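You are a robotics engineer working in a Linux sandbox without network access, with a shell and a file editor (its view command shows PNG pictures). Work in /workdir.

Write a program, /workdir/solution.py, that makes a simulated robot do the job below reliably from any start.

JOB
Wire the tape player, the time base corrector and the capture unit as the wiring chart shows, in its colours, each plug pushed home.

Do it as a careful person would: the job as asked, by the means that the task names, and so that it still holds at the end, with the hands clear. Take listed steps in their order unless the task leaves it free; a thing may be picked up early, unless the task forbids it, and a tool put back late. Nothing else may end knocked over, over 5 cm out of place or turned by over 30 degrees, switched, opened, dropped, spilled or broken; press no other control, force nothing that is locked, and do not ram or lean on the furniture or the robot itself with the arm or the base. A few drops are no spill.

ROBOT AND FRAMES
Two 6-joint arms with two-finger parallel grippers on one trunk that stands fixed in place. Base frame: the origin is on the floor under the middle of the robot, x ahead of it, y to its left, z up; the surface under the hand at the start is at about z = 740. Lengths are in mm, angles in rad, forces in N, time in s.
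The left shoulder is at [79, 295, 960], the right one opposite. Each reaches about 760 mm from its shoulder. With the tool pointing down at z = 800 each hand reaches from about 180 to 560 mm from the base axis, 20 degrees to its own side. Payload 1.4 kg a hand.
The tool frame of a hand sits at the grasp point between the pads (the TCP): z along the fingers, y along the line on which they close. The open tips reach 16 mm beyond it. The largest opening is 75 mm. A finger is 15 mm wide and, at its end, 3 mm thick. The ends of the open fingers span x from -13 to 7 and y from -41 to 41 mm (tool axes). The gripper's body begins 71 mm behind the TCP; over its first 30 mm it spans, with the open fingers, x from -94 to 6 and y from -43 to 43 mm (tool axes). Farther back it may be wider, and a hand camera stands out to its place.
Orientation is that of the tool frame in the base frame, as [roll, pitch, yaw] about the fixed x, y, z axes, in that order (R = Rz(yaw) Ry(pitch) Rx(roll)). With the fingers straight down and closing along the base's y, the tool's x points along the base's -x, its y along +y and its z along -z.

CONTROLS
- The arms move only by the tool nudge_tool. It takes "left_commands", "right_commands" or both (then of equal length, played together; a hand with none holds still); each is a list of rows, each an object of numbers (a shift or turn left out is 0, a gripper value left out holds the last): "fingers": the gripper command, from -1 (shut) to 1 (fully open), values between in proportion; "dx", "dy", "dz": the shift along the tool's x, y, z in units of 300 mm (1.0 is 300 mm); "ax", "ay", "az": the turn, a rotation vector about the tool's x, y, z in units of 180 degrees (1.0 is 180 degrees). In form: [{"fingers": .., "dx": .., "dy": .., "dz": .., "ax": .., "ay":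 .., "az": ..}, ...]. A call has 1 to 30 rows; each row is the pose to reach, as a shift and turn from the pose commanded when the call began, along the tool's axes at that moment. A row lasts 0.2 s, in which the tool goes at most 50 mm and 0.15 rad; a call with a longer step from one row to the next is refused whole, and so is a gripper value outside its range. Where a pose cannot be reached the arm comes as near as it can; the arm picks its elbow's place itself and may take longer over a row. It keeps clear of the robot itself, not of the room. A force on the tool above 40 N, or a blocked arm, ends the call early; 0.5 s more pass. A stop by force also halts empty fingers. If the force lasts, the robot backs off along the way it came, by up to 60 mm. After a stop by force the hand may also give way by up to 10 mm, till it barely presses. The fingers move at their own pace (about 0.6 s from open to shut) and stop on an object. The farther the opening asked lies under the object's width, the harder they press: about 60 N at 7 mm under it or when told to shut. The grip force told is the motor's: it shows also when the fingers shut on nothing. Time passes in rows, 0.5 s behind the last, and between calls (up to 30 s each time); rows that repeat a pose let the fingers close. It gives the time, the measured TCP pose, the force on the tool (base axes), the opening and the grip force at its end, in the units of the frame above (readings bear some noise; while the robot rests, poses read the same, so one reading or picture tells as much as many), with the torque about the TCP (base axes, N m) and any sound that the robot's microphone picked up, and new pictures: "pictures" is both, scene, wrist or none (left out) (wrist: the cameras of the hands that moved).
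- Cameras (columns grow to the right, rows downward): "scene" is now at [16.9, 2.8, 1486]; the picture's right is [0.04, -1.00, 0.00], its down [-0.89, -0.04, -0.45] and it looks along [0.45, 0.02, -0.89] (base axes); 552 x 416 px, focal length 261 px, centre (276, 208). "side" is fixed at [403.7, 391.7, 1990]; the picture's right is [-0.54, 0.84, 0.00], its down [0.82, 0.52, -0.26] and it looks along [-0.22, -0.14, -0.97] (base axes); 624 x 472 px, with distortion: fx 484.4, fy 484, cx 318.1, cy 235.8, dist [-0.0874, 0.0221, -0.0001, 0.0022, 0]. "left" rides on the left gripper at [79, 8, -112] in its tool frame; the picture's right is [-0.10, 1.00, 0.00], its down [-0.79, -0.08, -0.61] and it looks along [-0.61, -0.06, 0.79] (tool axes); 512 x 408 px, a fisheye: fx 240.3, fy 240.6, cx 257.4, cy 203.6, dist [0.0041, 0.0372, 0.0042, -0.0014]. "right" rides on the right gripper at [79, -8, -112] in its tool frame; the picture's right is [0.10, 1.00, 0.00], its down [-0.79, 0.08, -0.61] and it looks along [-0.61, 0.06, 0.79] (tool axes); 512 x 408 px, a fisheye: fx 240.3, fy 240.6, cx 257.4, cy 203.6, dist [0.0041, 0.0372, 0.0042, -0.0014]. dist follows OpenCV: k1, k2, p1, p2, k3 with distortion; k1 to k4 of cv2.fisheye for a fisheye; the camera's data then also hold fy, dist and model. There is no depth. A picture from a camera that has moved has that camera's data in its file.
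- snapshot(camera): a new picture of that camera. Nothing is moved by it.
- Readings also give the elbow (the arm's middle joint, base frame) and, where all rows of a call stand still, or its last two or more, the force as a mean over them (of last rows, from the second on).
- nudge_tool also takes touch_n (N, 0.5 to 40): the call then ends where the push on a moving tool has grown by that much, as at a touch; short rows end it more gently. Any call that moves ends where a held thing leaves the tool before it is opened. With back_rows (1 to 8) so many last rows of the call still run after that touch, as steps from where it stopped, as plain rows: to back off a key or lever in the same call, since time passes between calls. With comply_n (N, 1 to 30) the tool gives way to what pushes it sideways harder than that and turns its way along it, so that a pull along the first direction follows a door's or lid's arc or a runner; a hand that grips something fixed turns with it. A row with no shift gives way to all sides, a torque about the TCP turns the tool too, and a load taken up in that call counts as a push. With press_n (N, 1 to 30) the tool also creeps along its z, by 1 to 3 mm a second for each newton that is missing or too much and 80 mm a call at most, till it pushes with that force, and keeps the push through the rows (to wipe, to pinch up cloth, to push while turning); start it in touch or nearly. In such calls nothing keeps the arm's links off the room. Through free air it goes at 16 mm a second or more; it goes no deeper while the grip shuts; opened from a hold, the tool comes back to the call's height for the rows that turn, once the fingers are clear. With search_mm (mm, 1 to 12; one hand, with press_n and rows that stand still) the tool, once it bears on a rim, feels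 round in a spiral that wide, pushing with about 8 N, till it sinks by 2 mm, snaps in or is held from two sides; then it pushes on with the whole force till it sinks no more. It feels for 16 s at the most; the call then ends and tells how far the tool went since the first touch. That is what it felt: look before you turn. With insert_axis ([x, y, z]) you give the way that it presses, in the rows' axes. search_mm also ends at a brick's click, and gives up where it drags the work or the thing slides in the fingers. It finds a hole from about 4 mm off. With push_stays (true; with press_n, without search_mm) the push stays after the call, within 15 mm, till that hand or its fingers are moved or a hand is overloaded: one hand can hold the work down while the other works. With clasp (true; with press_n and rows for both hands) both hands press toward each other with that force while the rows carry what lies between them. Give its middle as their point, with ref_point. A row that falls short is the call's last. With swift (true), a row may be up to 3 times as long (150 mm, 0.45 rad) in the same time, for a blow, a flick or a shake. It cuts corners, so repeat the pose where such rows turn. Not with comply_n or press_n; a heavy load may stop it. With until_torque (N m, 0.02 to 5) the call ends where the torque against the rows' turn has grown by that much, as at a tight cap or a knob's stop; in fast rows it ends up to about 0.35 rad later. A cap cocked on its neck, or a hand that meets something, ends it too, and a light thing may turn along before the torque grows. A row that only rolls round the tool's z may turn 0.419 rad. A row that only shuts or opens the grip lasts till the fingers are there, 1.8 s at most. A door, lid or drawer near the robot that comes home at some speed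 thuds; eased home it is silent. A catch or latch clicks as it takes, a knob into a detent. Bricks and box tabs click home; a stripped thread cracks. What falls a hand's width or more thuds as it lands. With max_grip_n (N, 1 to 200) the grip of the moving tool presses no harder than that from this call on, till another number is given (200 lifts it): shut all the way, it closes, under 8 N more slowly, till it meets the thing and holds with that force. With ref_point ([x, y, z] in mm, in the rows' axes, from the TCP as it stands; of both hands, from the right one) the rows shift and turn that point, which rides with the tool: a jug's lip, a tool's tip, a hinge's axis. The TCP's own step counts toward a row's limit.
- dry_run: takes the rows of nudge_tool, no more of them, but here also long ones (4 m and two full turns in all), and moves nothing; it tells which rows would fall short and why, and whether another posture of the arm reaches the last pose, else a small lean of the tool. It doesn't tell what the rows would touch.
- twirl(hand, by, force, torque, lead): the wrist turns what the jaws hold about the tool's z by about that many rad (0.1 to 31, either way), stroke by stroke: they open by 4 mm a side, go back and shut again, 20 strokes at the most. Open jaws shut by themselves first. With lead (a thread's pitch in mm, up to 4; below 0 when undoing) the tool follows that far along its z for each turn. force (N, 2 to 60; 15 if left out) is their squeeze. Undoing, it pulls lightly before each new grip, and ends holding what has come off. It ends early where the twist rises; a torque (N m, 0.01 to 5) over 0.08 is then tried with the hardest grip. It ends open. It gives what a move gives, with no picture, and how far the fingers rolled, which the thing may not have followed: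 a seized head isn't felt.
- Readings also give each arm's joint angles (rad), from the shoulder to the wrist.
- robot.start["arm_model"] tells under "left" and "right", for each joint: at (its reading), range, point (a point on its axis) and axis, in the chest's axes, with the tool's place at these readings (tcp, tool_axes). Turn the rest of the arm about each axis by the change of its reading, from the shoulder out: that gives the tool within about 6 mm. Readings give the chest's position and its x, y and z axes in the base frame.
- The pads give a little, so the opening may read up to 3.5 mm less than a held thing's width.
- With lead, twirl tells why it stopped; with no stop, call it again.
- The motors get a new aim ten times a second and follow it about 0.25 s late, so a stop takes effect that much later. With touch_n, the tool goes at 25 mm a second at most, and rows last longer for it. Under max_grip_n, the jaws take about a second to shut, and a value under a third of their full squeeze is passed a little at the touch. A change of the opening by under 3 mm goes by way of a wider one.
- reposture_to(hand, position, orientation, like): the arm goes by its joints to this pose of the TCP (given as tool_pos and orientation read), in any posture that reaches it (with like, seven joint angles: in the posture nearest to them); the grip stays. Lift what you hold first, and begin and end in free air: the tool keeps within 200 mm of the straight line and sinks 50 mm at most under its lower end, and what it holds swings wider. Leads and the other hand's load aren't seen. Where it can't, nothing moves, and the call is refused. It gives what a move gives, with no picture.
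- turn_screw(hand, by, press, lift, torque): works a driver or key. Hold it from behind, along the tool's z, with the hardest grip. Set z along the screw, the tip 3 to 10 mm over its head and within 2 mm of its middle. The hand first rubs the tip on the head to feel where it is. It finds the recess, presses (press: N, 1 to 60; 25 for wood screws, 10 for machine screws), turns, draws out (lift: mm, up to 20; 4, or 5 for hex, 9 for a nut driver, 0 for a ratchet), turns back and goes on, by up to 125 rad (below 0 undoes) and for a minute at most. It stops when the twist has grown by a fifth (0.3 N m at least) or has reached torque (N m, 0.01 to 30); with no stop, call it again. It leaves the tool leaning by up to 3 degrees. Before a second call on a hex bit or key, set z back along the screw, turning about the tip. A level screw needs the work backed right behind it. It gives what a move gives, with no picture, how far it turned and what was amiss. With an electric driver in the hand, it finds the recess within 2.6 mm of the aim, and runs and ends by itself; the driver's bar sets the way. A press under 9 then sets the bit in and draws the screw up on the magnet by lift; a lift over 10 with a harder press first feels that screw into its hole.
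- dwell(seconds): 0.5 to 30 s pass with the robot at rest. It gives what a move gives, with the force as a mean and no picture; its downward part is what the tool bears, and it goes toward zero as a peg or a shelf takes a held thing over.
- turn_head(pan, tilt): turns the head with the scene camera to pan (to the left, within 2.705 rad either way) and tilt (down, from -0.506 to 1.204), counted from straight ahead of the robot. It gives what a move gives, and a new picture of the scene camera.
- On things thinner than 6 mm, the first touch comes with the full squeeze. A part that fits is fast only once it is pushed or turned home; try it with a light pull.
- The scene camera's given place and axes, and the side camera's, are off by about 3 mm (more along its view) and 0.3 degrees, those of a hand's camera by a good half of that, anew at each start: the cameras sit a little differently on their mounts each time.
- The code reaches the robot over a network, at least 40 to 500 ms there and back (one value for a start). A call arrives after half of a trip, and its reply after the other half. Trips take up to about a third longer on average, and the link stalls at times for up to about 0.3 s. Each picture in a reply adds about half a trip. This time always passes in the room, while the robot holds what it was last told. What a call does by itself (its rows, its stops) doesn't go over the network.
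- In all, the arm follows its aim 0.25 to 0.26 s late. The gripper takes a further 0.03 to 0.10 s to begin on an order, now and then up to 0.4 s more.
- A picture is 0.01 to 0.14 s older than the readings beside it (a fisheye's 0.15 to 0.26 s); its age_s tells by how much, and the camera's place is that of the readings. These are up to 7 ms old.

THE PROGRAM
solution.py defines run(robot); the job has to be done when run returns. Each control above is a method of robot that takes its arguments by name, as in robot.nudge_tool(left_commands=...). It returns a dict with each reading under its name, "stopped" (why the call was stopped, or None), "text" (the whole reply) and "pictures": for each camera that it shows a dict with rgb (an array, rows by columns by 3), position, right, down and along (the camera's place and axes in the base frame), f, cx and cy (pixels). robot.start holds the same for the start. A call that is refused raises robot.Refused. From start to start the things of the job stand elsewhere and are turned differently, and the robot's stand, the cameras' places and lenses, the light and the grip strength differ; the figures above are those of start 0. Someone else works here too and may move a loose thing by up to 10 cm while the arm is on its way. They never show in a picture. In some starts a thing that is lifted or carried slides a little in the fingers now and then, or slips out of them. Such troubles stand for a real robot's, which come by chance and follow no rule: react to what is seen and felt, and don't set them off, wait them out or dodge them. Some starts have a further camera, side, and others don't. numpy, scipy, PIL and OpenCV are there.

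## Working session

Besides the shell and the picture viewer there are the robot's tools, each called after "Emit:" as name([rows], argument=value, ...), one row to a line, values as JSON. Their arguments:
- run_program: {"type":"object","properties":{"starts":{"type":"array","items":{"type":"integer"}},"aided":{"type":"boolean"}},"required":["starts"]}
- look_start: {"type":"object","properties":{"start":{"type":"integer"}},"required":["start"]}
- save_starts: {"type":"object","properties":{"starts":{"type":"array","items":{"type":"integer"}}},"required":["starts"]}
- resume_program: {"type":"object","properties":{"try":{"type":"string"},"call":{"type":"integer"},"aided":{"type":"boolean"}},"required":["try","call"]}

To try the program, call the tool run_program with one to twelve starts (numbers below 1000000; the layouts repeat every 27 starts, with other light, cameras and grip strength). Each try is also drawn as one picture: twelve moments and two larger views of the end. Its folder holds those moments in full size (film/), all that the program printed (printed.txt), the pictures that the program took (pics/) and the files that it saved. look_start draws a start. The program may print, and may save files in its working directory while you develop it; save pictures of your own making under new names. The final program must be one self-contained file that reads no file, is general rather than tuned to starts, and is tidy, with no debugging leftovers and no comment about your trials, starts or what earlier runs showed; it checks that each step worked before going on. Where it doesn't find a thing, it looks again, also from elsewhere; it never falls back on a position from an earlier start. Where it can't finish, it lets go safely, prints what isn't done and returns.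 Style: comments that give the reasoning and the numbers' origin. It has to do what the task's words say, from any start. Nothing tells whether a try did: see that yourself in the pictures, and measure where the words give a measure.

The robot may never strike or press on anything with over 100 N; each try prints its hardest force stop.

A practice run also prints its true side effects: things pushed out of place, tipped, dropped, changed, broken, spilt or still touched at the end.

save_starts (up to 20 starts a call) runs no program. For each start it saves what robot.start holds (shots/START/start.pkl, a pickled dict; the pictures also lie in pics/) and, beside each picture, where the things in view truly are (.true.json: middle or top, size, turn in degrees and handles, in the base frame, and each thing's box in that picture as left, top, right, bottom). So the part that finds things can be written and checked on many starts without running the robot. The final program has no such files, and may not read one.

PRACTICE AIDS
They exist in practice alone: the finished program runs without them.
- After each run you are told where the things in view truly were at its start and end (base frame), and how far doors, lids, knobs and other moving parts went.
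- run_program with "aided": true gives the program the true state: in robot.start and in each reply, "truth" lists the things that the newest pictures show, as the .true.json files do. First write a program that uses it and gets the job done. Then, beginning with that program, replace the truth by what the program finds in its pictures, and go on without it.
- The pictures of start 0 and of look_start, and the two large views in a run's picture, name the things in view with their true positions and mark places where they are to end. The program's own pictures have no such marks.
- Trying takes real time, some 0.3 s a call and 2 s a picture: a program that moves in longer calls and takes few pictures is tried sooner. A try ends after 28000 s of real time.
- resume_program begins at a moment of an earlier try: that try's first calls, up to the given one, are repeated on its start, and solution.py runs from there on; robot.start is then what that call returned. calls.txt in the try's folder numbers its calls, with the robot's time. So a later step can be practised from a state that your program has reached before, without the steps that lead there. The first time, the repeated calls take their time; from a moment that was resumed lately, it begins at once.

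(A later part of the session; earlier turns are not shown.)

```bash
cd /workdir/dev; cat parts/45_room.py parts/50_rig.py
```

```text
# ---------------------------------------------------------------- room for the hand

PLATE_X, PLATE_Z = 162.0, 860.0  # front and top of the plate that carries the arms, as dry_run reports them
CHART = (-900, -125, -400, 185, 1005)  # the chart stands left of the row; a box as in clearance(), with 20 mm to spare
TABLE_FRONT, TABLE_RIGHT = 255.0, 730.0  # the table's edges: in front of the row, and along it


def hand_outline(opening, held=None):
    """Points on the hand, and on the plug in it, in tool axes."""
    h = opening / 2
    # Cross-sections (z, from x, to x, half width) of gripper, camera and wrist, from the pictures.
    solids = [[(-101, -94, 30, 45), (-71, -94, 6, 45), (-50, -68, 6, min(h + 25, 45)), (-23, -40, 6, h + 14),
               (-5, -27, 6, h + 6), (16, -13, 7, h + 3)],
              [(-135, 60, 100, 22), (-106, 60, 100, 22)],
              [(-260, -85, 5, 45), (-101, -85, 5, 45)]]
    points = [] if held is None else list(held.at(np.linspace(BOOT_END, held.length, 5)))
    for sections in map(np.array, solids):
        for z in np.linspace(sections[0, 0], sections[-1, 0], 11):
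            x0, x1, half = (np.interp(z, sections[:, 0], column) for column in sections.T[1:])
            points += product(np.linspace(x0, x1, 5), (-half, 0, half), [z])
    return np.array(points)


def clearance(row, p, R, outline):
    """Least distance (mm) of the outline from the robot's plate, the chart, the units and the plugs in them."""
    points = p + outline @ R.T
    s, out, z = row.local(points)
    boxes = [CHART] + [(s0, s1, -UNIT_DEPTH, 0, TABLE_Z + height) for s0, s1, height, _, _ in UNITS]
    boxes += [(SOCKET_S[i] - 8, SOCKET_S[i] + 8, 0, 55, SOCKET_Z + 8) for i in row.plugged]
    gaps = [np.max([s0 - s, s - s1, back - out, out - front, z - top], 0) for s0, s1, back, front, top in boxes]
    return min(np.min(gaps), np.maximum(points[:, 0] - PLATE_X, z - PLATE_Z).min())


def on_open_table(row, points):
    """Which of these places are table that a loose plug can lie on."""
    s, out, _ = row.local(points)
    beside = (s < UNITS[0][0] - 8) | (s > UNITS[-1][1] + 8)
    return (((out > 4) | beside & (out > -UNIT_DEPTH)) & (out < TABLE_FRONT + 15) & (s < TABLE_RIGHT)
            & ((s > CHART[1] - 15) | (out > CHART[3] - 15)) & (s > CHART[1] - 120) & (points[..., 0] > PLATE_X))


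class Clutter:
    """A map of where a picture shows cables or plugs on the table."""

    STEP, CORNER = 2.0, np.array([200.0, -400.0])

    def __init__(self, view):
        y, x = np.meshgrid(np.arange(400) * self.STEP + self.CORNER[1], np.arange(200) * self.STEP + self.CORNER[0])
        places = np.stack([x, y, np.full_like(x, TABLE_Z + 2)], -1)
        top = view.sample(view.rgb, places)
        contrast = np.abs(np.log((top + 10.0) / (cv2.medianBlur(top, 21) + 10.0))).max(2)
        self.map = np.where(view.sample(view.free, places) > 0.9, np.clip(contrast / 0.1 - 0.8, 0, 1), 0.12)

    def around(self, plug):
        """How much of the table is covered where the plug would lie and the fingers would land."""
        along, across = np.meshgrid(np.arange(-14, plug.length, 2.0), np.arange(-22, 23, 2.0))
        places = plug.at(along) + across[..., None] * np.cross(UP, plug.axis)
        i, j = np.clip((places[..., :2] - self.CORNER) / self.STEP, 0, np.array(self.map.shape) - 1).astype(int).T
        return self.map[i, j].mean()


# ---------------------------------------------------------------- choosing a grasp

# A plug is put in with the fingers this far from upright. Steeper, and the gripper's
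# front would meet the panel; flatter, and the camera would come near the table.
PLUG_TILT = np.radians(35)
OPENING = 28.0
# Places along a plug (mm) for the pads. Only held at the body's rear can it be plugged in, for
# the collar must stand out beyond the fingertips. The others serve where something is in the way.
REAR, MIDDLE, FRONT, BOOT, PIN = 7.5, 11.5, 22.0, -12.0, 44.0


class Grasp(namedtuple("Grasp", "arm turn tilt lean along")):
    """A way to take a plug: the hand's heading less the plug's, its tilt and lean, and the place held."""

    @property
    def settled(self):
        """The grasp once the pads have turned the plug parallel to them and the hand is upright again."""
        return self._replace(turn=round(self.turn / np.pi) * np.pi, lean=0.0)

    def pose(self, plug, opening=OPENING):
        """The tool's pose with the pads on the plug and a fingertip at the level of its underside."""
        R = hand_axes(plug.heading + self.turn, self.tilt, self.lean)
        drop = 5.5 * abs(R[2, 0]) + (opening / 2 + 3) * abs(R[2, 1])  # of the lowest corner, below the tip's middle
        return plug.at(self.along) - R @ [1, 0, 16 - (BODY_RADIUS - 0.5 - drop) / -R[2, 2]], R


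class Planner:
    """Chooses how to take a plug, and where to put it down if no hand can plug it in from there.

    The last joint turns only 118 degrees either way, and the long leads cross from one
    arm's reach to the other's; so many plugs have to be laid down once on their way.
    """

    def __init__(self, rig):
        self.row, self.arms = rig.row, list(rig.arms.values())
        self.outline = hand_outline(OPENING)

    def allows(self, grasp, plug, room=6.0, margin=0.1):
        """Whether the hand can come down on the plug with this much room (mm) and joint margin (rad)."""
        p, R = grasp.pose(plug)
        return (all(clearance(self.row, p + rise * UP, R, self.outline) > room for rise in (0, 40, 80))
                and grasp.arm.reaches(p, R, margin) and grasp.arm.reaches(p + 90 * UP, R, 0.0))

    def leans(self, socket):
        """For each arm that reaches the socket, the least lean with which it does; the best arm first."""
        found = {}
        place = self.row.point(SOCKET_S[socket])
        for lean, arm in product(np.radians([0, 12, 24]), sorted(self.arms, key=lambda a: -a.sign * place[1])):
            R = hand_axes(self.row.heading, PLUG_TILT, -arm.sign * lean)
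            if arm not in found and all(arm.reaches(place + 11 * UP - out * self.row.inward, R, 0.15) for out in (15, 90)):
                found[arm] = -arm.sign * lean
        return found

    def direct(self, plug, arms, turns=(0, -6, 6, -12, 12)):
        """A grasp after which one of these arms can put the plug in, or None."""
        grasps = (Grasp(arm, turn, PLUG_TILT, 0.0, REAR) for turn in np.radians(turns) for arm in arms)
        return next((grasp for grasp in grasps if self.allows(grasp, plug)), None)

    def any_grasps(self, plug, along, room):
        """The ways to take the plug at this place along it, the plainest first."""
        grasps = []
        for lean, turn in ((0, 0), (0, -12), (0, 12), (0, -25), (0, 25), *product((15, -15, 28, -28), (0, -20, 20))):
            for tilt, flip, arm in product((15, -8, 35), (0, 180), self.arms):
                grasp = Grasp(arm, *np.radians([flip + turn, tilt, lean]), along)
                if all(other.settled != grasp.settled for other in grasps) and self.allows(grasp, plug, room):
                    grasps.append(grasp)
        return grasps

    def resting_place(self, colour, grasps, socket, clutter, within):
        """One of the grasps, and a free place where it can lay the plug for a direct grasp; or None.

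        within(place) tells whether the lead reaches that far.
        """
        goal, arms, spots = self.row.point(SOCKET_S[socket], 130), list(self.leans(socket)), []
        headings = np.radians([0, -25, 25, -45, 45, -65, 65])
        for out, y, heading in product((65, 85, 105, 130, 160), np.arange(-240, 241, 20), headings):
            joint = self.row.point(self.row.local([0, y, 0])[0], out, LYING_Z)
            spot = Plug(colour, joint, direction(self.row.heading + heading))
            if self.row.local(spot.tip)[1] > 25 and within(joint):
                spots.append((12 * clutter.around(spot) + np.linalg.norm(joint - goal) / 300 + 0.3 * abs(heading), spot))
        second_best = None
        for _, spot in sorted(spots, key=lambda s: s[0]):
            # It may come to rest a little turned, or pulled back by its cable.
            likely = [spot.moved(-8 * self.row.inward, turn * UP) for turn in (-0.2, 0.2)]
            good = all(self.direct(plug, arms, (0,)) for plug in likely)
            if good or second_best is None:
                grasp = next((grasp for grasp in grasps if self.allows(grasp.settled, spot)), None)
                if grasp and good:
                    return grasp, spot
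                second_best = second_best or grasp and (grasp, spot)
        return second_best

    def plan(self, plug, socket, clutter, within, failures):
        """A grasp and the place to lay the plug down (None: plug it in); or None if it can't be taken.

        After failures at this plug, such as a cable lying across it, other places along it are tried.
        """
        grasp = self.direct(plug, list(self.leans(socket))) if failures < 1 else None
        if grasp:
            return grasp, None
        places = [MIDDLE, BOOT, PIN if plug.length > PIN else FRONT]
        places = np.roll(places, -failures)
        for room, along in product((6.0, -4.0), places):  # the hand's outline is drawn some 5 mm too large
            grasps = self.any_grasps(plug, along, room)
            plan = grasps and self.resting_place(plug.colour, grasps, socket, clutter, within)
            if plan:
                return plan
        return None


# ---------------------------------------------------------------- moving and looking

ROW_STEP, ROW_TURN = 30.0, 0.10  # per row; friction take-up is added, and the limits are 50 mm and 0.15 rad


class Rig:
    """The robot with both arms calibrated against the row of units."""

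    def __init__(self, robot):
        self.robot = robot
        self.arms = {side: Arm(robot.start, side) for side in SIDES}
        self.row = Row(self.arms.values())

    def send(self, arm, aims, fingers=None, touching=False, **options):
        """Plays joint-angle commands as rows, and keeps track of where the command stands."""
        p0, R0 = arm.chain(arm.aim)[:2]
        rows = []
        for aim in aims:
            p, R = arm.chain(aim)[:2]
            values = np.r_[R0.T @ (p - p0) / 300, rotvec(R0.T @ R) / np.pi]
            rows.append(dict(zip(("dx", "dy", "dz", "ax", "ay", "az"), values.tolist())))
        if fingers is not None:
            rows[0]["fingers"] = float(np.clip(fingers / 37.5 - 1, -1, 1))
        reply = self.robot.nudge_tool(**{arm.side + "_commands": rows}, **options)
        before = arm.q
        for each in self.arms.values():
            each.read(reply)
        went = arm.q - before
        arm.sense = np.where(np.abs(went) > 0.003, np.sign(went), arm.sense)
        arm.aim = arm.q if reply["stopped"] else aims[-1]
        slack = arm.aim - arm.q
        if not touching and not reply["stopped"]:
            # In free air a joint that moved trails its command by its friction. What it trails more or less
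            # corrects both that figure and the reckoned command, which goes astray over long ways.
            moved = (np.abs(went) > 0.005) & (np.abs(slack) > 0.3 * arm.lag)
            arm.sense = np.where(moved, np.sign(slack), arm.sense)
            surprise = moved * (slack - arm.lag * arm.sense)
            far = np.abs(went).max() > 0.1
            if not far:
                arm.lag = np.clip(arm.lag + 0.1 * surprise * arm.sense, 0.7 * FRICTION, 1.4 * FRICTION)
            arm.aim = arm.q + np.clip(slack - (0.7 if far else 0.4) * surprise, -1.4 * arm.lag, 1.4 * arm.lag)
        note("send", arm.side, len(aims), "slack", np.degrees(slack), "F", arm.force, "w", arm.width, reply["stopped"])  #DEV
        return reply

    def aims_along(self, arm, path):
        """Commands that lead the joints along a path of angles in spite of their friction."""
        aims, slack, last, mark = [arm.aim], arm.aim - arm.q, arm.q, arm.q
        for q in path:
            way = np.where(np.abs(q - mark) > 0.003, np.sign(q - mark), 0)
            mark = np.where(way, q, mark)
            taken_up = np.where(way, arm.lag * way, slack)  # a joint that turns round first crosses its dead band
            for goal in ([last + taken_up] if np.abs(taken_up - slack).max() > 0.012 else []) + [q + taken_up]:
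                aims += self.steps(arm, aims[-1], goal)
            slack, last = taken_up, q
        return aims[1:]

    def path_to(self, arm, poses, step=ROW_STEP):
        """Joint angles along straight lines through the poses, and the worst miss."""
        (p0, R0), q, path, worst = arm.pose(), arm.q, [], 0.0
        for p1, R1 in poses:
            turn = rotvec(R1 @ R0.T)
            count = int(max(np.linalg.norm(p1 - p0) / step, np.linalg.norm(turn) / ROW_TURN)) + 1
            for t in np.arange(1, count + 1) / count:
                q, miss = arm.solve(p0 + t * (p1 - p0), rot(t * turn) @ R0, q)
                path.append(q)
                worst = max(worst, miss)
            p0, R0 = p1, R1
        return path, worst

    def follow(self, arm, path, fingers=None, **options):
        """Moves along a path of joint angles; gives the last reply."""
        while True:
            for count in range(14, 0, -1):  # as much of it as fits into one call
                aims = self.aims_along(arm, path[:count])[:28]
                if len(aims) < 28:
                    break
            path = path[count:]
            reply = self.send(arm, aims + aims[-1:] * min(3, 30 - len(aims)), fingers, **options)  # and come to rest
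            if reply["stopped"] or not path:
                return reply

    def move(self, arm, *poses, fingers=None, within=None, step=ROW_STEP, **options):
        """Moves through poses (position, axes); with within (mm), corrects until it is that near."""
        reply = self.follow(arm, self.path_to(arm, poses, step)[0], fingers, **options)
        p, R = poses[-1]
        for _ in range(5 if within else 0):
            at, axes = arm.pose()
            note("  off", at - p, np.degrees(rotvec(axes @ R.T)))  #DEV
            if reply["stopped"] or max(np.linalg.norm(at - p), 60 * np.linalg.norm(rotvec(axes @ R.T))) < within:
                break
            reply = self.follow(arm, [arm.solve(p, R)[0]], **options)
        return reply

    def travel(self, arm, p, R, fingers=None, held=None):
        """Goes up, across and down to a pose, by the lowest way that keeps clear; gives whether it got there."""
        p0, R0 = arm.pose()
        outline = hand_outline(max(arm.width, fingers or 0), held)
        ends = np.array([stance_of(R0), stance_of(R)])
        for stance, at in zip(ends, (p0, p)):  # the hand must turn the way that its last joint can
            bearing = heading_of(at - arm.base)
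            stance[0] = bearing + wrap(stance[0] - bearing)
        best = None
        for height, detour in product((810, 860, 910, 1030), (False, True)):
            first, last = (np.r_[at[:2], max(at[2], height)] for at in (p0, p))
            middle = (first + last) / 2
            if detour:  # through the free strip between the robot and the row
                middle[:2] = 340, 0.6 * middle[1]
            path, miss = self.path_to(arm, [(first, R0), (middle, hand_axes(*ends.mean(0))), (last, R), (p, R)])
            aloft = [pose for pose in map(arm.pose, path) if pose[0][2] > height - 15]
            room = min([clearance(self.row, *pose, outline) for pose in aloft], default=0)
            jump = np.abs(np.diff([arm.q] + path, axis=0)).max()  # large where the arm would have to flip over
            merit = min(room, 15) - max(miss - 15, 0) / 3 - 100 * max(jump - 0.4, 0)
            if best is None or merit > best[0] + 3:
                best = merit, path
                note("  way", height, detour, "room", room, "miss", miss, "jump", jump)  #DEV
            if merit > 12:
                break
        return not self.follow(arm, best[1], fingers)["stopped"]

    def push(self, arm, stages, at):
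        """Leads the tool through stages (position, axes, force in N) while it bears on something at the point at.

        The joints are springs, the wrist's so soft that 10 N would pitch the hand by 13 degrees.
        So each is wound up by just the torque it will have to bear, and by its friction.
        """
        q, way, aims = arm.q, np.zeros(6), [arm.aim]
        for p, R, force in stages:
            last, q = q, arm.solve(p, R, q)[0]
            if np.abs(q - last).max() > 5e-4:
                way = np.clip((q - last) / (0.3 * np.abs(q - last).max()), -1, 1)
            _, _, axes, points = arm.real_chain(q)
            torque = np.cross(axes, at - points) @ force / 1000
            aims += self.steps(arm, aims[-1], q + arm.lag * way + torque / STIFFNESS)
        return self.send(arm, (aims[1:] + aims[-1:] * 2)[:30], touching=True)

    def relax(self, arm):
        """Takes all strain off the arm where it stands."""
        self.send(arm, self.steps(arm, arm.aim, arm.q) + [arm.q], touching=True)

    @staticmethod
    def steps(arm, start, goal):
        """Commands from start to goal, each within a row's limits of the one before."""
        count = 1
        while True:
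            aims = np.linspace(start, goal, count + 1)
            poses = [arm.chain(aim)[:2] for aim in aims]
            worst = max(max(np.linalg.norm(p1 - p0) / 47, np.linalg.norm(rotvec(R0.T @ R1)) / 0.14)
                        for (p0, R0), (p1, R1) in zip(poses, poses[1:]))
            if worst <= 1:
                return list(aims[1:])
            count = int(count * worst) + 1

    def grip(self, arm, opening, **options):
        """Sets the fingers (mm) and waits for them."""
        return self.send(arm, [arm.aim] * 3, opening, touching=True, **options)

    def look(self, arm, calibrate=True, search=False):
        """A picture from the hand at rest; whatever it shows of the row improves the calibration."""
        view = View(self.robot.snapshot(camera=arm.side)["pictures"][arm.side], arm)
        view.marks = self.row.fix(view, search) if calibrate else 0
        view.row_place, view.cal = self.row.place, arm.cal.copy()  #DEV
        note("look", arm.side, view.marks, "tcp", view.tcp, view=view)  #DEV
        return view
```

```bash
cd /workdir/dev; cat parts/60_hands.py
```

```text
# ---------------------------------------------------------------- taking, laying down, plugging in

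BODY_GRIP = (10.0, 15.0)  # the 14 mm body reads 12.5 between the soft pads; with a cable beside it, over 15
EMPTY_GRIP = 1.5
SEATED = 29.0  # from the panel to the joint of a plug that is home


def holds(arm):
    return arm.width > EMPTY_GRIP


def holds_body(arm):
    return BODY_GRIP[0] < arm.width < BODY_GRIP[1]


def plugs_near(view, plug, radius):
    return find_plugs(view, lambda points: np.linalg.norm((points - plug.middle)[:, :2], axis=1) < radius)


def refit_held(view, held):
    """The plug in the hand, measured anew across the line of sight; only a touch can tell how far off it is."""
    plug = held.carried_to(view.tcp, view.tool)
    side = view.tool[:, 1]
    lift = unit(np.cross(plug.middle - view.eye, side))
    # It may have slid, so first seek the black boot amid the body, which is bright in red light whatever its colour.
    shifts = np.arange(-14, 15)
    boot = [plug.at(along) + across * side for along, across in product((-5, -3, -1), (-1.5, 0, 1.5))]
    top = np.cross(side, plug.axis) * np.sign(np.cross(side, plug.axis)[2])
    body = [plug.joint + 5.5 * way for way in (side, -side, top, unit(top + side), unit(top - side))]
    boot, body = (view.sample(view.smooth, points + shifts[:, None, None] * lift)[..., 0] for points in (boot, body))
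    contrast = np.log(np.sort(body, 1)[:, 1] + 10) - np.log(boot.mean(1) + 10)
    plug = plug.moved(shifts[np.argmax(contrast - 0.01 * np.abs(shifts))] * lift, 0 * UP)
    return fit_plug([view], plug, [1.5 * side, 2 * lift], []).relative_to(view.tcp, view.tool)


class Hands:
    """Moves single plugs."""

    def __init__(self, rig, planner):
        self.rig, self.row, self.planner = rig, rig.row, planner

    def let_go(self, arm, opening=26.0):
        """Takes the strain off the arm, opens the fingers a little and lifts them clear."""
        self.rig.relax(arm)
        self.rig.grip(arm, opening)
        p, R = arm.pose()
        self.rig.move(arm, (p + 25 * UP, R), (p + 60 * UP - 10 * self.row.inward, R), step=12)

    def pick(self, plug, grasp):
        """Takes a plug from the table.

        Gives the outcome ("held", "gone" or "failed") and the plug's pose in the hand.
        Unless it is held, the fingers are open and clear.
        """
        rig, arm = self.rig, grasp.arm
        p, R = grasp.pose(plug)
        if not rig.travel(arm, p + 95 * UP, R, fingers=OPENING):
            return "failed", None
        high = rig.look(arm)
        seen = [other for other in plugs_near(high, plug, 55) if other.score > 0.62]
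        same = [other for other in seen if other.colour == plug.colour and other.axis @ plug.axis > 0.8]
        note("hover", plug, seen)  #DEV
        if not same:
            return "gone", None
        nearest = min(same, key=lambda other: np.linalg.norm(other.middle - plug.middle))
        planned, plug = plug, fit_lying(high, nearest)
        if not self.planner.allows(grasp, plug, room=0.0, margin=0.04):
            grasp = grasp._replace(turn=grasp.turn + wrap(planned.heading - plug.heading))  # keep the planned heading
            if not self.planner.allows(grasp, plug, room=-8.0, margin=0.02):
                return "gone" if np.linalg.norm(plug.middle - planned.middle) > 15 else "failed", None
        # Beside another plug, open only so far that the finger enters the groove between the two.
        spacing = min([np.linalg.norm(other.middle - plug.middle) for other in seen if other is not nearest], default=99)
        opening = float(np.clip(2 * spacing - 20, 21, OPENING))
        p, R = grasp.pose(plug, opening)
        rig.move(arm, (p + 24 * UP, R), fingers=opening, within=2.5)
        plug, disagreement = triangulate(high, rig.look(arm, calibrate=False), plug)
        note("low", plug, disagreement)  #DEV
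        if disagreement > 5 or abs(plug.joint[2] - LYING_Z) > 12:  # it has been moved meanwhile
            rig.move(arm, (p + 60 * UP, R))
            return "gone", None
        p, R = grasp.pose(plug, opening)
        rig.move(arm, (p - UP, R), within=2.5, step=8, touching=True)
        note("down", (arm.pose()[0] - p) @ hand_axes(stance_of(R)[0], 0) * [-1, 1, -1])  #DEV
        rig.grip(arm, 0)
        note("grip", arm.width)  #DEV
        if not (holds_body(arm) if grasp.along == REAR else EMPTY_GRIP < arm.width < BODY_GRIP[1] + 1):
            rig.look(arm, calibrate=False)  #DEV
            self.let_go(arm, opening)
            return "failed", None
        # Closing has centred the plug between the pads and set it parallel to them.
        held = plug.relative_to(*arm.pose())
        axis = unit(held.axis * [1, 0, 1])
        held = Plug(held.colour, held.at(grasp.along) * [1, 0, 1] - axis * grasp.along, axis)
        if grasp.along == REAR:
            prior = held  #DEV
            held = refit_held(rig.look(arm, calibrate=False), held)
            note("HELD", prior.joint, prior.axis, held.joint, arm.width)  #DEV
            _LOG.setdefault("held", []).append((len(_LOG["views"]) - 1, prior.__dict__, held.__dict__))  #DEV
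        return "held", held

    def lay_down(self, grasp, held, spot):
        """Carries the plug to a place on the table and leaves it there. Gives where it should be."""
        rig, arm = self.rig, grasp.arm
        R = hand_axes(spot.heading + grasp.settled.turn, grasp.tilt)
        p = spot.middle - R @ held.middle
        p[2] = max(p[2], TABLE_Z - (hand_outline(14) @ R.T)[:, 2].min() - 1)
        if rig.travel(arm, p + 30 * UP, R, held=held) and holds(arm):
            rig.look(arm)
            rig.move(arm, (p, R), within=3, step=10, touching=True)
        plug = held.carried_to(*arm.pose())
        note("LAID", plug, arm.width)  #DEV
        self.put_away(arm)
        return plug

    def put_away(self, arm):
        """Lowers what the hand may still hold to the table, out in front of the row, and lets go."""
        p, R = arm.pose()
        if holds(arm) and p[2] > TABLE_Z + 28:
            s, out, _ = self.row.local(p)
            self.rig.relax(arm)
            self.rig.move(arm, *[(self.row.point(s, max(out, 85), z), R) for z in (p[2], TABLE_Z + 20)], step=12, touching=True)
        self.let_go(arm)

    def push_home(self, socket, short):
        """Takes hold of a plug that sticks short (mm) of its seat, and pushes it on."""
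        rig = self.rig
        arm, lean = next(iter(self.planner.leans(socket).items()))
        plug = Plug(SOCKETS[socket][1], self.row.point(SOCKET_S[socket], SEATED + short), self.row.inward)
        R = hand_axes(self.row.heading, PLUG_TILT, lean)
        p = plug.at(REAR - 2) - R @ [1, 0, 10]
        if rig.travel(arm, p + 45 * UP, R, fingers=OPENING):
            rig.look(arm)
            rig.move(arm, (p + 20 * UP, R), within=2.5)
            rig.move(arm, (p, R), within=2.5, step=8)
            rig.grip(arm, 0)
            if holds_body(arm):
                rig.relax(arm)
                snapped = Insertion(rig, arm, plug.relative_to(*arm.pose()), socket, lean).drive()
                note("PUSHED", socket, short, snapped)  #DEV
            self.let_go(arm)


class Insertion:
    """Puts the plug in one hand into one socket.

    The joints stick and slip, so the tip lands some 2 mm from its aim, and the hole
    takes it only from about 1.5 mm off. Rubbing it round a small spiral closes that gap.
    """

    # Where to centre the spiral (mm to the right and up), try after try.
    AIMS = [(0, 0), (0, -2), (0, 3), (3.5, -1), (-3.5, -1), (0, -6)]
    # Under a push the links bend, so that the tip is read this much deeper and higher than it is (mm/N).
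    FLEX_IN, FLEX_UP = 0.3, 0.18

    def __init__(self, rig, arm, held, socket, lean):
        self.rig, self.row, self.arm, self.held, self.socket, self.lean = rig, rig.row, arm, held, socket, lean

    def pose(self, right, gap, up):
        """The tool's pose that has the plug square to the panel and its tip so far from the socket's mouth."""
        R = hand_axes(self.row.heading, PLUG_TILT, self.lean)
        R = rot(np.cross(R @ self.held.axis, self.row.inward)) @ R
        return self.row.point(SOCKET_S[self.socket] + right, gap, SOCKET_Z + up) - R @ self.held.tip, R

    def tip(self):
        """The inverse of pose(), for the arm as it stands."""
        place = self.row.local(self.held.carried_to(*self.arm.pose()).tip)
        return np.array(place) - [SOCKET_S[self.socket], 0, SOCKET_Z]

    def true_gap(self):
        return self.tip()[1] - self.FLEX_IN * self.arm.force @ self.row.inward

    def push(self, stages):
        """Leads the tip through stages (place, force); gives whether the plug was heard to snap in."""
        stages = [(*self.pose(*place), force) for place, force in stages]
        return "snap" in self.rig.push(self.arm, stages, self.row.point(SOCKET_S[self.socket]))["text"]

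    def press(self, step, *forces):
        """Presses straight on, aiming step (mm) deeper; gives how far the tip went and whether it snapped in."""
        before = self.tip()
        snapped = self.push([(before - [0, step, 0], force * self.row.inward) for force in forces])
        note("  press", forces, "tip", self.tip(), "F", self.arm.force)  #DEV
        return before[1] - self.tip()[1], snapped

    def land(self, right, up):
        """Sets the tip lightly on the panel; gives whether the plug is still in the fingers."""
        rig, arm = self.rig, self.arm
        for gap, within in ((20, None), (6, 2.5)):
            rig.move(arm, self.pose(right, gap, up), within=within)
            if not holds_body(arm):
                return False
            self.held = refit_held(rig.look(arm), self.held)
        rig.move(arm, self.pose(right, -3, up), touching=True)
        note("LAND", self.socket, right, up, "tip", self.tip(), "held", self.held.joint)  #DEV
        for _ in range(3):  # a push that meets nothing carries the soft wrist some 4 mm a newton
            if self.press(0.6, 1, 2)[0] < 3.5:
                break
        return holds_body(arm)

    def rub(self, right, up):
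        """Three widening turns, 3 mm out, at 4 N. The tip sticks unless it is also pushed along its way."""
        gap, across, stages = self.tip()[1], direction(self.row.heading - np.pi / 2), []
        for k in range(26):
            cos, sin, part = np.cos(k * np.pi / 4), np.sin(k * np.pi / 4), min(1, (k + 2) / 22)
            place = right + 3 * part * cos, gap, up + 4 * self.FLEX_UP + 3 * part * sin
            stages.append((place, 4 * self.row.inward + 1.4 * (1 + part) * (cos * UP - sin * across)))
        snapped = self.push(stages)
        note("  rub tip", self.tip(), "F", self.arm.force)  #DEV
        return snapped

    def drive(self):
        """Pushes ever harder while the plug doesn't advance; gives whether it snapped in (that takes 9 to 15 N)."""
        force = 6
        for _ in range(16):
            went, snapped = self.press(3, force)
            force += 3 * (went < 1.5)
            if snapped or force > 21 or not holds_body(self.arm):
                break
        return snapped

    def run(self):
        """Gives "home", "partly" (it sticks in the socket), "missed" or "lost"."""
        rig, arm = self.rig, self.arm
        if rig.travel(arm, *self.pose(0, 40, 12), held=self.held) and holds_body(arm):
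            self.held = refit_held(rig.look(arm), self.held)
        else:
            return "lost"
        for right, up in self.AIMS:
            if not self.land(right, up):
                return "lost"
            panel = self.true_gap()
            if self.rub(right, up) or self.drive():
                note("HOME", self.socket, self.held.colour, arm.side, "panel %.1f end %.1f" % (panel, self.true_gap()))  #DEV
                return "home"
            if not holds_body(arm):
                return "lost"
            rig.relax(arm)
            note("NOSNAP panel %.1f end %.1f" % (panel, self.true_gap()), self.tip())  #DEV
            if self.true_gap() < panel - 12:  # a long pin is well in, and the fingertips have met the panel
                return "partly"
            rig.move(arm, self.pose(right, self.tip()[1] + 20, up), touching=True)
            note("  back", self.tip(), "F", arm.force)  #DEV
            if self.true_gap() < panel - 3:  # it withstands a light pull
                return "partly"
        return "missed"
```

```bash
cd /workdir/dev; cat parts/70_job.py; cat s.sh; cat vw.py; cat p1.py
```

```text
# ---------------------------------------------------------------- the job

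# The wiring chart: each lead's colour and its two sockets. The first is the one farther from
# where the lead lies; filled first, it leaves the table round the second plug free. The two
# yellow leads are told apart by the half of the table that they lie on.
WIRING = [("yellow", "corrector VIDEO IN", "player VIDEO OUT"),
          ("yellow", "corrector VIDEO OUT", "capture VIDEO IN"),
          ("red", "player R OUT", "capture R IN"),
          ("white", "capture L IN", "player L OUT")]
SOCKET_NAMES = [s[0] for s in SOCKETS]


class Lead:
    def __init__(self, colour, *names):
        self.colour, self.sockets = colour, [SOCKET_NAMES.index(name) for name in names]
        self.left = SOCKET_S[self.sockets[1]] < ROW_MIDDLE
        self.span = abs(np.diff(SOCKET_S[self.sockets])[0])
        self.last_seen = []  # places of its loose plugs


class Job:
    def __init__(self, robot):
        self.rig = Rig(robot)
        self.row, self.planner = self.rig.row, Planner(self.rig)
        self.hands = Hands(self.rig, self.planner)
        self.leads = [Lead(*line) for line in WIRING]
        self.home = set()

    def park(self, arm):
        """High and to its own side: above the chart and out of the other arm's way."""
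        p = np.array([230, 400 * arm.sign, 1045])
        for _ in range(2):
            if np.linalg.norm(arm.pose()[0] - p) > 60:
                self.rig.travel(arm, p, hand_axes(0, 0))

    def use(self, arm):
        for other in self.rig.arms.values():
            if other is not arm:
                self.park(other)

    def calibrate(self, arm):
        """Looks at the row with this hand until it is recognised."""
        self.use(arm)
        for x, y, z, tilt in ((340, 120, 910, 33), (330, 0, 900, 33), (330, 220, 920, 30), (300, 60, 960, 15)):
            self.rig.move(arm, (np.array([x, y * arm.sign, z]), hand_axes(0, np.radians(tilt))))
            if self.rig.look(arm, search=True).marks >= 6:
                return True
        return False

    def look_from(self, p, tilt):
        """A picture from near p, by the arm on that side, with the hand square to the row."""
        arm = self.rig.arms["left" if p[1] > 0 else "right"]
        self.use(arm)
        R, outline = hand_axes(self.row.heading, tilt), hand_outline(75)
        for _ in range(30):
            if clearance(self.row, p, R, outline) > 15 and arm.reaches(p, R, 0.05):
                break
            p = p + 15 * unit([320, 100 * arm.sign, 920] - p)
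        self.rig.travel(arm, p, R, fingers=75)
        return self.rig.look(arm)

    def survey(self, place):
        """A picture of the table round a place, which it has just short of the fingertips."""
        return self.look_from(np.r_[np.clip(place[0] - 10, 240, 460), place[1], 900], 0.0)

    def loose_plugs(self, view, lead):
        seated = view.pixels(self.row.point(SOCKET_S[list(self.row.plugged)], SEATED + 4))

        def counts(points):
            apart = np.linalg.norm(view.pixels(points)[:, None] - seated, axis=2).min(1, initial=99)
            return on_open_table(self.row, points) & (apart > 8)

        plugs = [plug for plug in find_plugs(view, counts) if plug.colour == lead.colour]
        if any(other is not lead and other.colour == lead.colour and not self.row.plugged >= set(other.sockets)
               for other in self.leads):
            plugs = [plug for plug in plugs if (self.row.local(plug.middle)[0] < ROW_MIDDLE) == lead.left
                     or any(np.linalg.norm(plug.middle - place) < 90 for place in lead.last_seen)]
        return plugs

    def sightings(self, lead, refuted):
        """Yields a lead's loose plugs with the picture that shows them, looking from ever more places."""
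        places = [(20, 110), (20, 220), (-60, 20), (150, 60), (200, 170), (350, 100), (500, 130)]
        places = lead.last_seen + [self.row.point(s if lead.left else 540 - s, out) for s, out in places]
        doubtful = []
        for place in places:
            view = self.survey(place)
            plugs = [plug for plug in self.loose_plugs(view, lead)
                     if sum(np.linalg.norm(plug.middle - other) < 12 for other in refuted) < 2]
            note("survey", place, plugs)  #DEV
            sure = [fit_lying(view, plug) for plug in plugs[:2] if plug.score > 0.8]
            if sure:
                yield sure, view
            doubtful += [(plug, view) for plug in plugs if 0.62 < plug.score <= 0.8]
        for plug, view in sorted(doubtful, key=lambda d: -d[0].score):
            yield [fit_lying(view, plug)], view

    def connect(self, lead, socket):
        """Brings one plug of a lead into a socket; gives whether it is in."""
        anchors = [self.row.point(SOCKET_S[i]) for i in lead.sockets if i in self.row.plugged]

        def within(place):  # each lead has over 200 mm to spare
            return all(np.linalg.norm(place - anchor) < lead.span + 90 for anchor in anchors)

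        in_hand, failed, refuted = None, [], []
        for _ in range(12):
            plans = []
            for plugs, view in self.sightings(lead, refuted):
                clutter = Clutter(view)
                # Go on with the plug last handled; else take the one that later plugs would hem in first.
                plugs.sort(key=lambda plug: self.row.local(plug.middle)[1] if in_hand is None
                           else np.linalg.norm(plug.middle - in_hand))
                for plug in plugs:
                    failures = sum(np.linalg.norm(plug.middle - place) < 15 for place in failed)
                    plan = None if plans else self.planner.plan(plug, socket, clutter, within, failures)
                    plans += [(plug, *plan)] if plan else []
                if plans:
                    break
            if not plans:
                return False
            plug, grasp, spot = plans[0]
            note("PLAN", socket, plug, np.round(self.row.local(plug.middle)[:2]), grasp.arm.side, np.degrees(grasp[1:4]), grasp.along, spot, spot and clutter.around(spot))  #DEV
            others = [other.middle for other in plugs if other is not plug] or lead.last_seen[1:2]
            arm, place = grasp.arm, plug.middle
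            self.use(arm)
            outcome, held = self.hands.pick(plug, grasp)
            if outcome != "held":
                note("PICK FAILED", outcome)  #DEV
                (failed if outcome == "failed" else refuted).append(place)
            elif spot is not None:
                in_hand = place = self.hands.lay_down(grasp, held, spot).middle
            else:
                outcome = Insertion(self.rig, arm, held, socket, self.planner.leans(socket)[arm]).run()
                note("OUTCOME", socket, outcome)  #DEV
                if outcome in ("home", "partly"):
                    self.hands.let_go(arm)
                    self.row.plugged.add(socket)
                    if outcome == "home" or self.secure([socket]):
                        lead.last_seen = others
                        return True
                else:
                    self.hands.put_away(arm)
                in_hand = place = arm.pose()[0]
            lead.last_seen = [place] + others
        return False

    def inspect(self, sockets):
        """How far (mm) the plug in each of these neighbouring sockets stands short of home; None where there is none."""
        view = self.look_from(self.row.point(SOCKET_S[sockets].mean(), 35, 875), np.radians(15))
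        plugged, self.row.plugged = self.row.plugged, set()
        rings = [s for s, z in self.row.match_marks(view, 3)[0] if z == SOCKET_Z]
        self.row.plugged, found = plugged, {}
        for socket in sockets:
            colour = SOCKETS[socket][1]
            joints = self.row.point(SOCKET_S[socket], SEATED + np.arange(-3, PINS[colour][0]))
            scores = template_scores(view, joints, np.tile(self.row.inward, (len(joints), 1)))[colour]
            # The long pin is hidden, so every plug is drawn with the short one.
            plug = fit_plug([view], Plug("yellow", joints[scores.argmax()], self.row.inward),
                            [2 * self.row.inward, np.cross(UP, self.row.inward)], [])
            empty = SOCKET_S[socket] in rings and scores.max() < 0.5
            found[socket] = None if empty else self.row.local(plug.joint)[1] - SEATED
            note("INSPECT", socket, view.marks, "ring", SOCKET_S[socket] in rings, "score", float(scores.max()), int(scores.argmax()) - 3, found[socket], f"V{view.n}")  #DEV
        return found

    def secure(self, sockets):
        """Looks at the plugs in neighbouring sockets and pushes on any that is not home; gives whether all are in."""
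        for attempt in range(3):
            loose = False
            for socket, short in self.inspect(sockets).items():
                self.home.discard(socket)
                if short is None:
                    self.row.plugged.discard(socket)
                elif short < 3.5:
                    self.home.add(socket)
                elif attempt < 2:
                    loose = True
                    self.use(next(iter(self.planner.leans(socket))))
                    self.hands.push_home(socket, short)
            if not loose:
                break
        return self.row.plugged >= set(sockets)

    def wire(self):
        if not all(self.calibrate(self.rig.arms[side]) for side in ("right", "left")):
            return
        for _ in range(3):  # what one lead hinders may work once the others are out of the way
            for lead in self.leads:
                for socket in lead.sockets:
                    if socket not in self.row.plugged:
                        self.connect(lead, socket)
            for group in ([0, 1], [3, 4], [5, 6], [7, 8]):
                if self.row.plugged & set(group):
                    self.secure([socket for socket in group if socket in self.row.plugged])
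            if len(self.row.plugged) == 2 * len(self.leads):
                break


def run(robot):
    job = Job(robot)
    try:
        job.wire()
    except robot.Refused as refusal:
        print(f"Stopped, because the robot refused a move: {refusal}")
        note("REFUSED", _tb.format_exc())  #DEV
        for arm in job.rig.arms.values():
            if arm.width < OPENING:
                job.hands.put_away(arm)
    for arm in job.rig.arms.values():
        job.park(arm)
    missing = [SOCKET_NAMES[socket] for lead in job.leads for socket in lead.sockets if socket not in job.home]
    print("Not done: no plug is home in " + ", ".join(missing) + "." if missing else "All four leads are plugged home.")
#!/bin/bash
# s.sh RUN [pattern] [width] : key lines of a run's notes
grep -h "${2:-PLAN\|FAILED\|OUTCOME\|LAID\|NOSNAP\|PUSHED\|TEXT\|rror\|REFUSED}" /workdir/runs/$1/notes.txt | grep -v "TEXT stops so far\|heard: snap$\|arm was blocked; the comm" | sed 's/  */ /g; s/ p-\?0\.[0-9]//g; s/ 747\. \]/]/g; s/\. / /g; s/\.\]/]/g; s/\[ /[/g; s/ s0\.00//g; s/ None None//; s/\([0-9][0-9][0-9]\)\.[0-9]*/\1/g; s/yellow/Y/g; s/white/W/g; s/ red/ R/g; s/<red/<R/g' | cut -c1-${3:-150}
# vw.py RUN v1 v2 ... [-s scale] [-n cols] [-c half] : sheet of logged views (upright)
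from u import *
import sys
a=sys.argv[1:]; opt={'-s':1.0,'-n':3,'-c':0}
for k in opt:
    if k in a: i=a.index(k); opt[k]=float(a[i+1]); del a[i:i+2]
ims=[];lab=[]
for x in a:
    if '_start' in x: L=pickle.load(open(f'/workdir/runs/{x}/log.pkl','rb')); r=x; continue
    v=L['views'][int(x)]; im=v['rgb'][::-1,::-1]; h=int(opt['-c'])
    if h: im=im[max(215-h,0):215+h,256-h:256+h]
    ims.append(im); lab.append(f"{r[9:]} V{x} c{v['call']} {v['side'][0]}")
sheet(ims,'vw.png',int(opt['-n']),lab,opt['-s'])
from u import *
from sol import *
P=pickle.load(open('picks016.pkl','rb'))
def mk(d): return Plug(d['colour'],d['joint'],d['axis'])
def cost(trial,patch,blur=1.0):
    view,rays,rgb,ground,weight=patch
    shown, across = trial.cover(view.eye, rays, blur / view.focal[0])
    side = np.clip(across / BODY_RADIUS, -1, 1)
    plastic = shown[0] + 0.72 * shown[2] + shown[3]
    shading = [shown[0], shown[2], shown[3] * side, shown[3] * side ** 2, shown[4] * side]
    basis = np.vstack([plastic, shown[[1, 4, 5]], (1 - shown.sum(0)) * ground, shading]).T
    ridge = np.diag([1e-3] * (basis.shape[1] - 5) + [0.1 * len(rays)] * 2 + [0.01 * len(rays)] * 3)
    c = np.linalg.solve(basis.T @ basis + ridge, basis.T @ rgb)
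    return ((basis@c-rgb)**2).sum()+((np.sqrt(ridge)@c)**2).sum()
def pitched(pl,a): return Plug(pl.colour,pl.joint,rot(unit(np.cross(pl.axis,UP))*a)@pl.axis)
def scan(v,pl):
    patch=v.patch(pitched(pl,.25),5); A=np.radians(np.arange(-14,23,2)); side=unit(np.cross(pl.axis,UP)); lift=unit(np.cross(pl.joint-v.eye,side))
    C=np.array([[cost(pitched(pl,a).moved(d*lift,0*UP),patch) for d in (-2,-1,0,1,2)] for a in A]).min(1)
    return np.degrees(A[C.argmin()])
res=[]
for p in P:
    V=views(p); H=mk(p['held']); o=[]
    low=Plug(H.colour,p['low'][:3],direction(np.radians(p['low'][3])))
    for j in (0,1): o.append(scan(V[j],fit_lying(V[j],low)))
    for j in (2,3,4):
        if j<len(V): v=V[j]; o.append(scan(v,refit_held(v,H).carried_to(v.tcp,v.tool)))
    res.append((p['o']=='home' and len(p['ends'])==1,H.colour,p['st'],p['call'],o))
for good in (True,False):
    for col in ('yellow','red','white'):
        R=[r for r in res if r[0]==good and r[1]==col]; print(good,col,' '.join(f"{r[2]}:{r[3]}"*(not good)+'['+','.join('%d'%round(x) for x in r[4])+']' for r in R))
```

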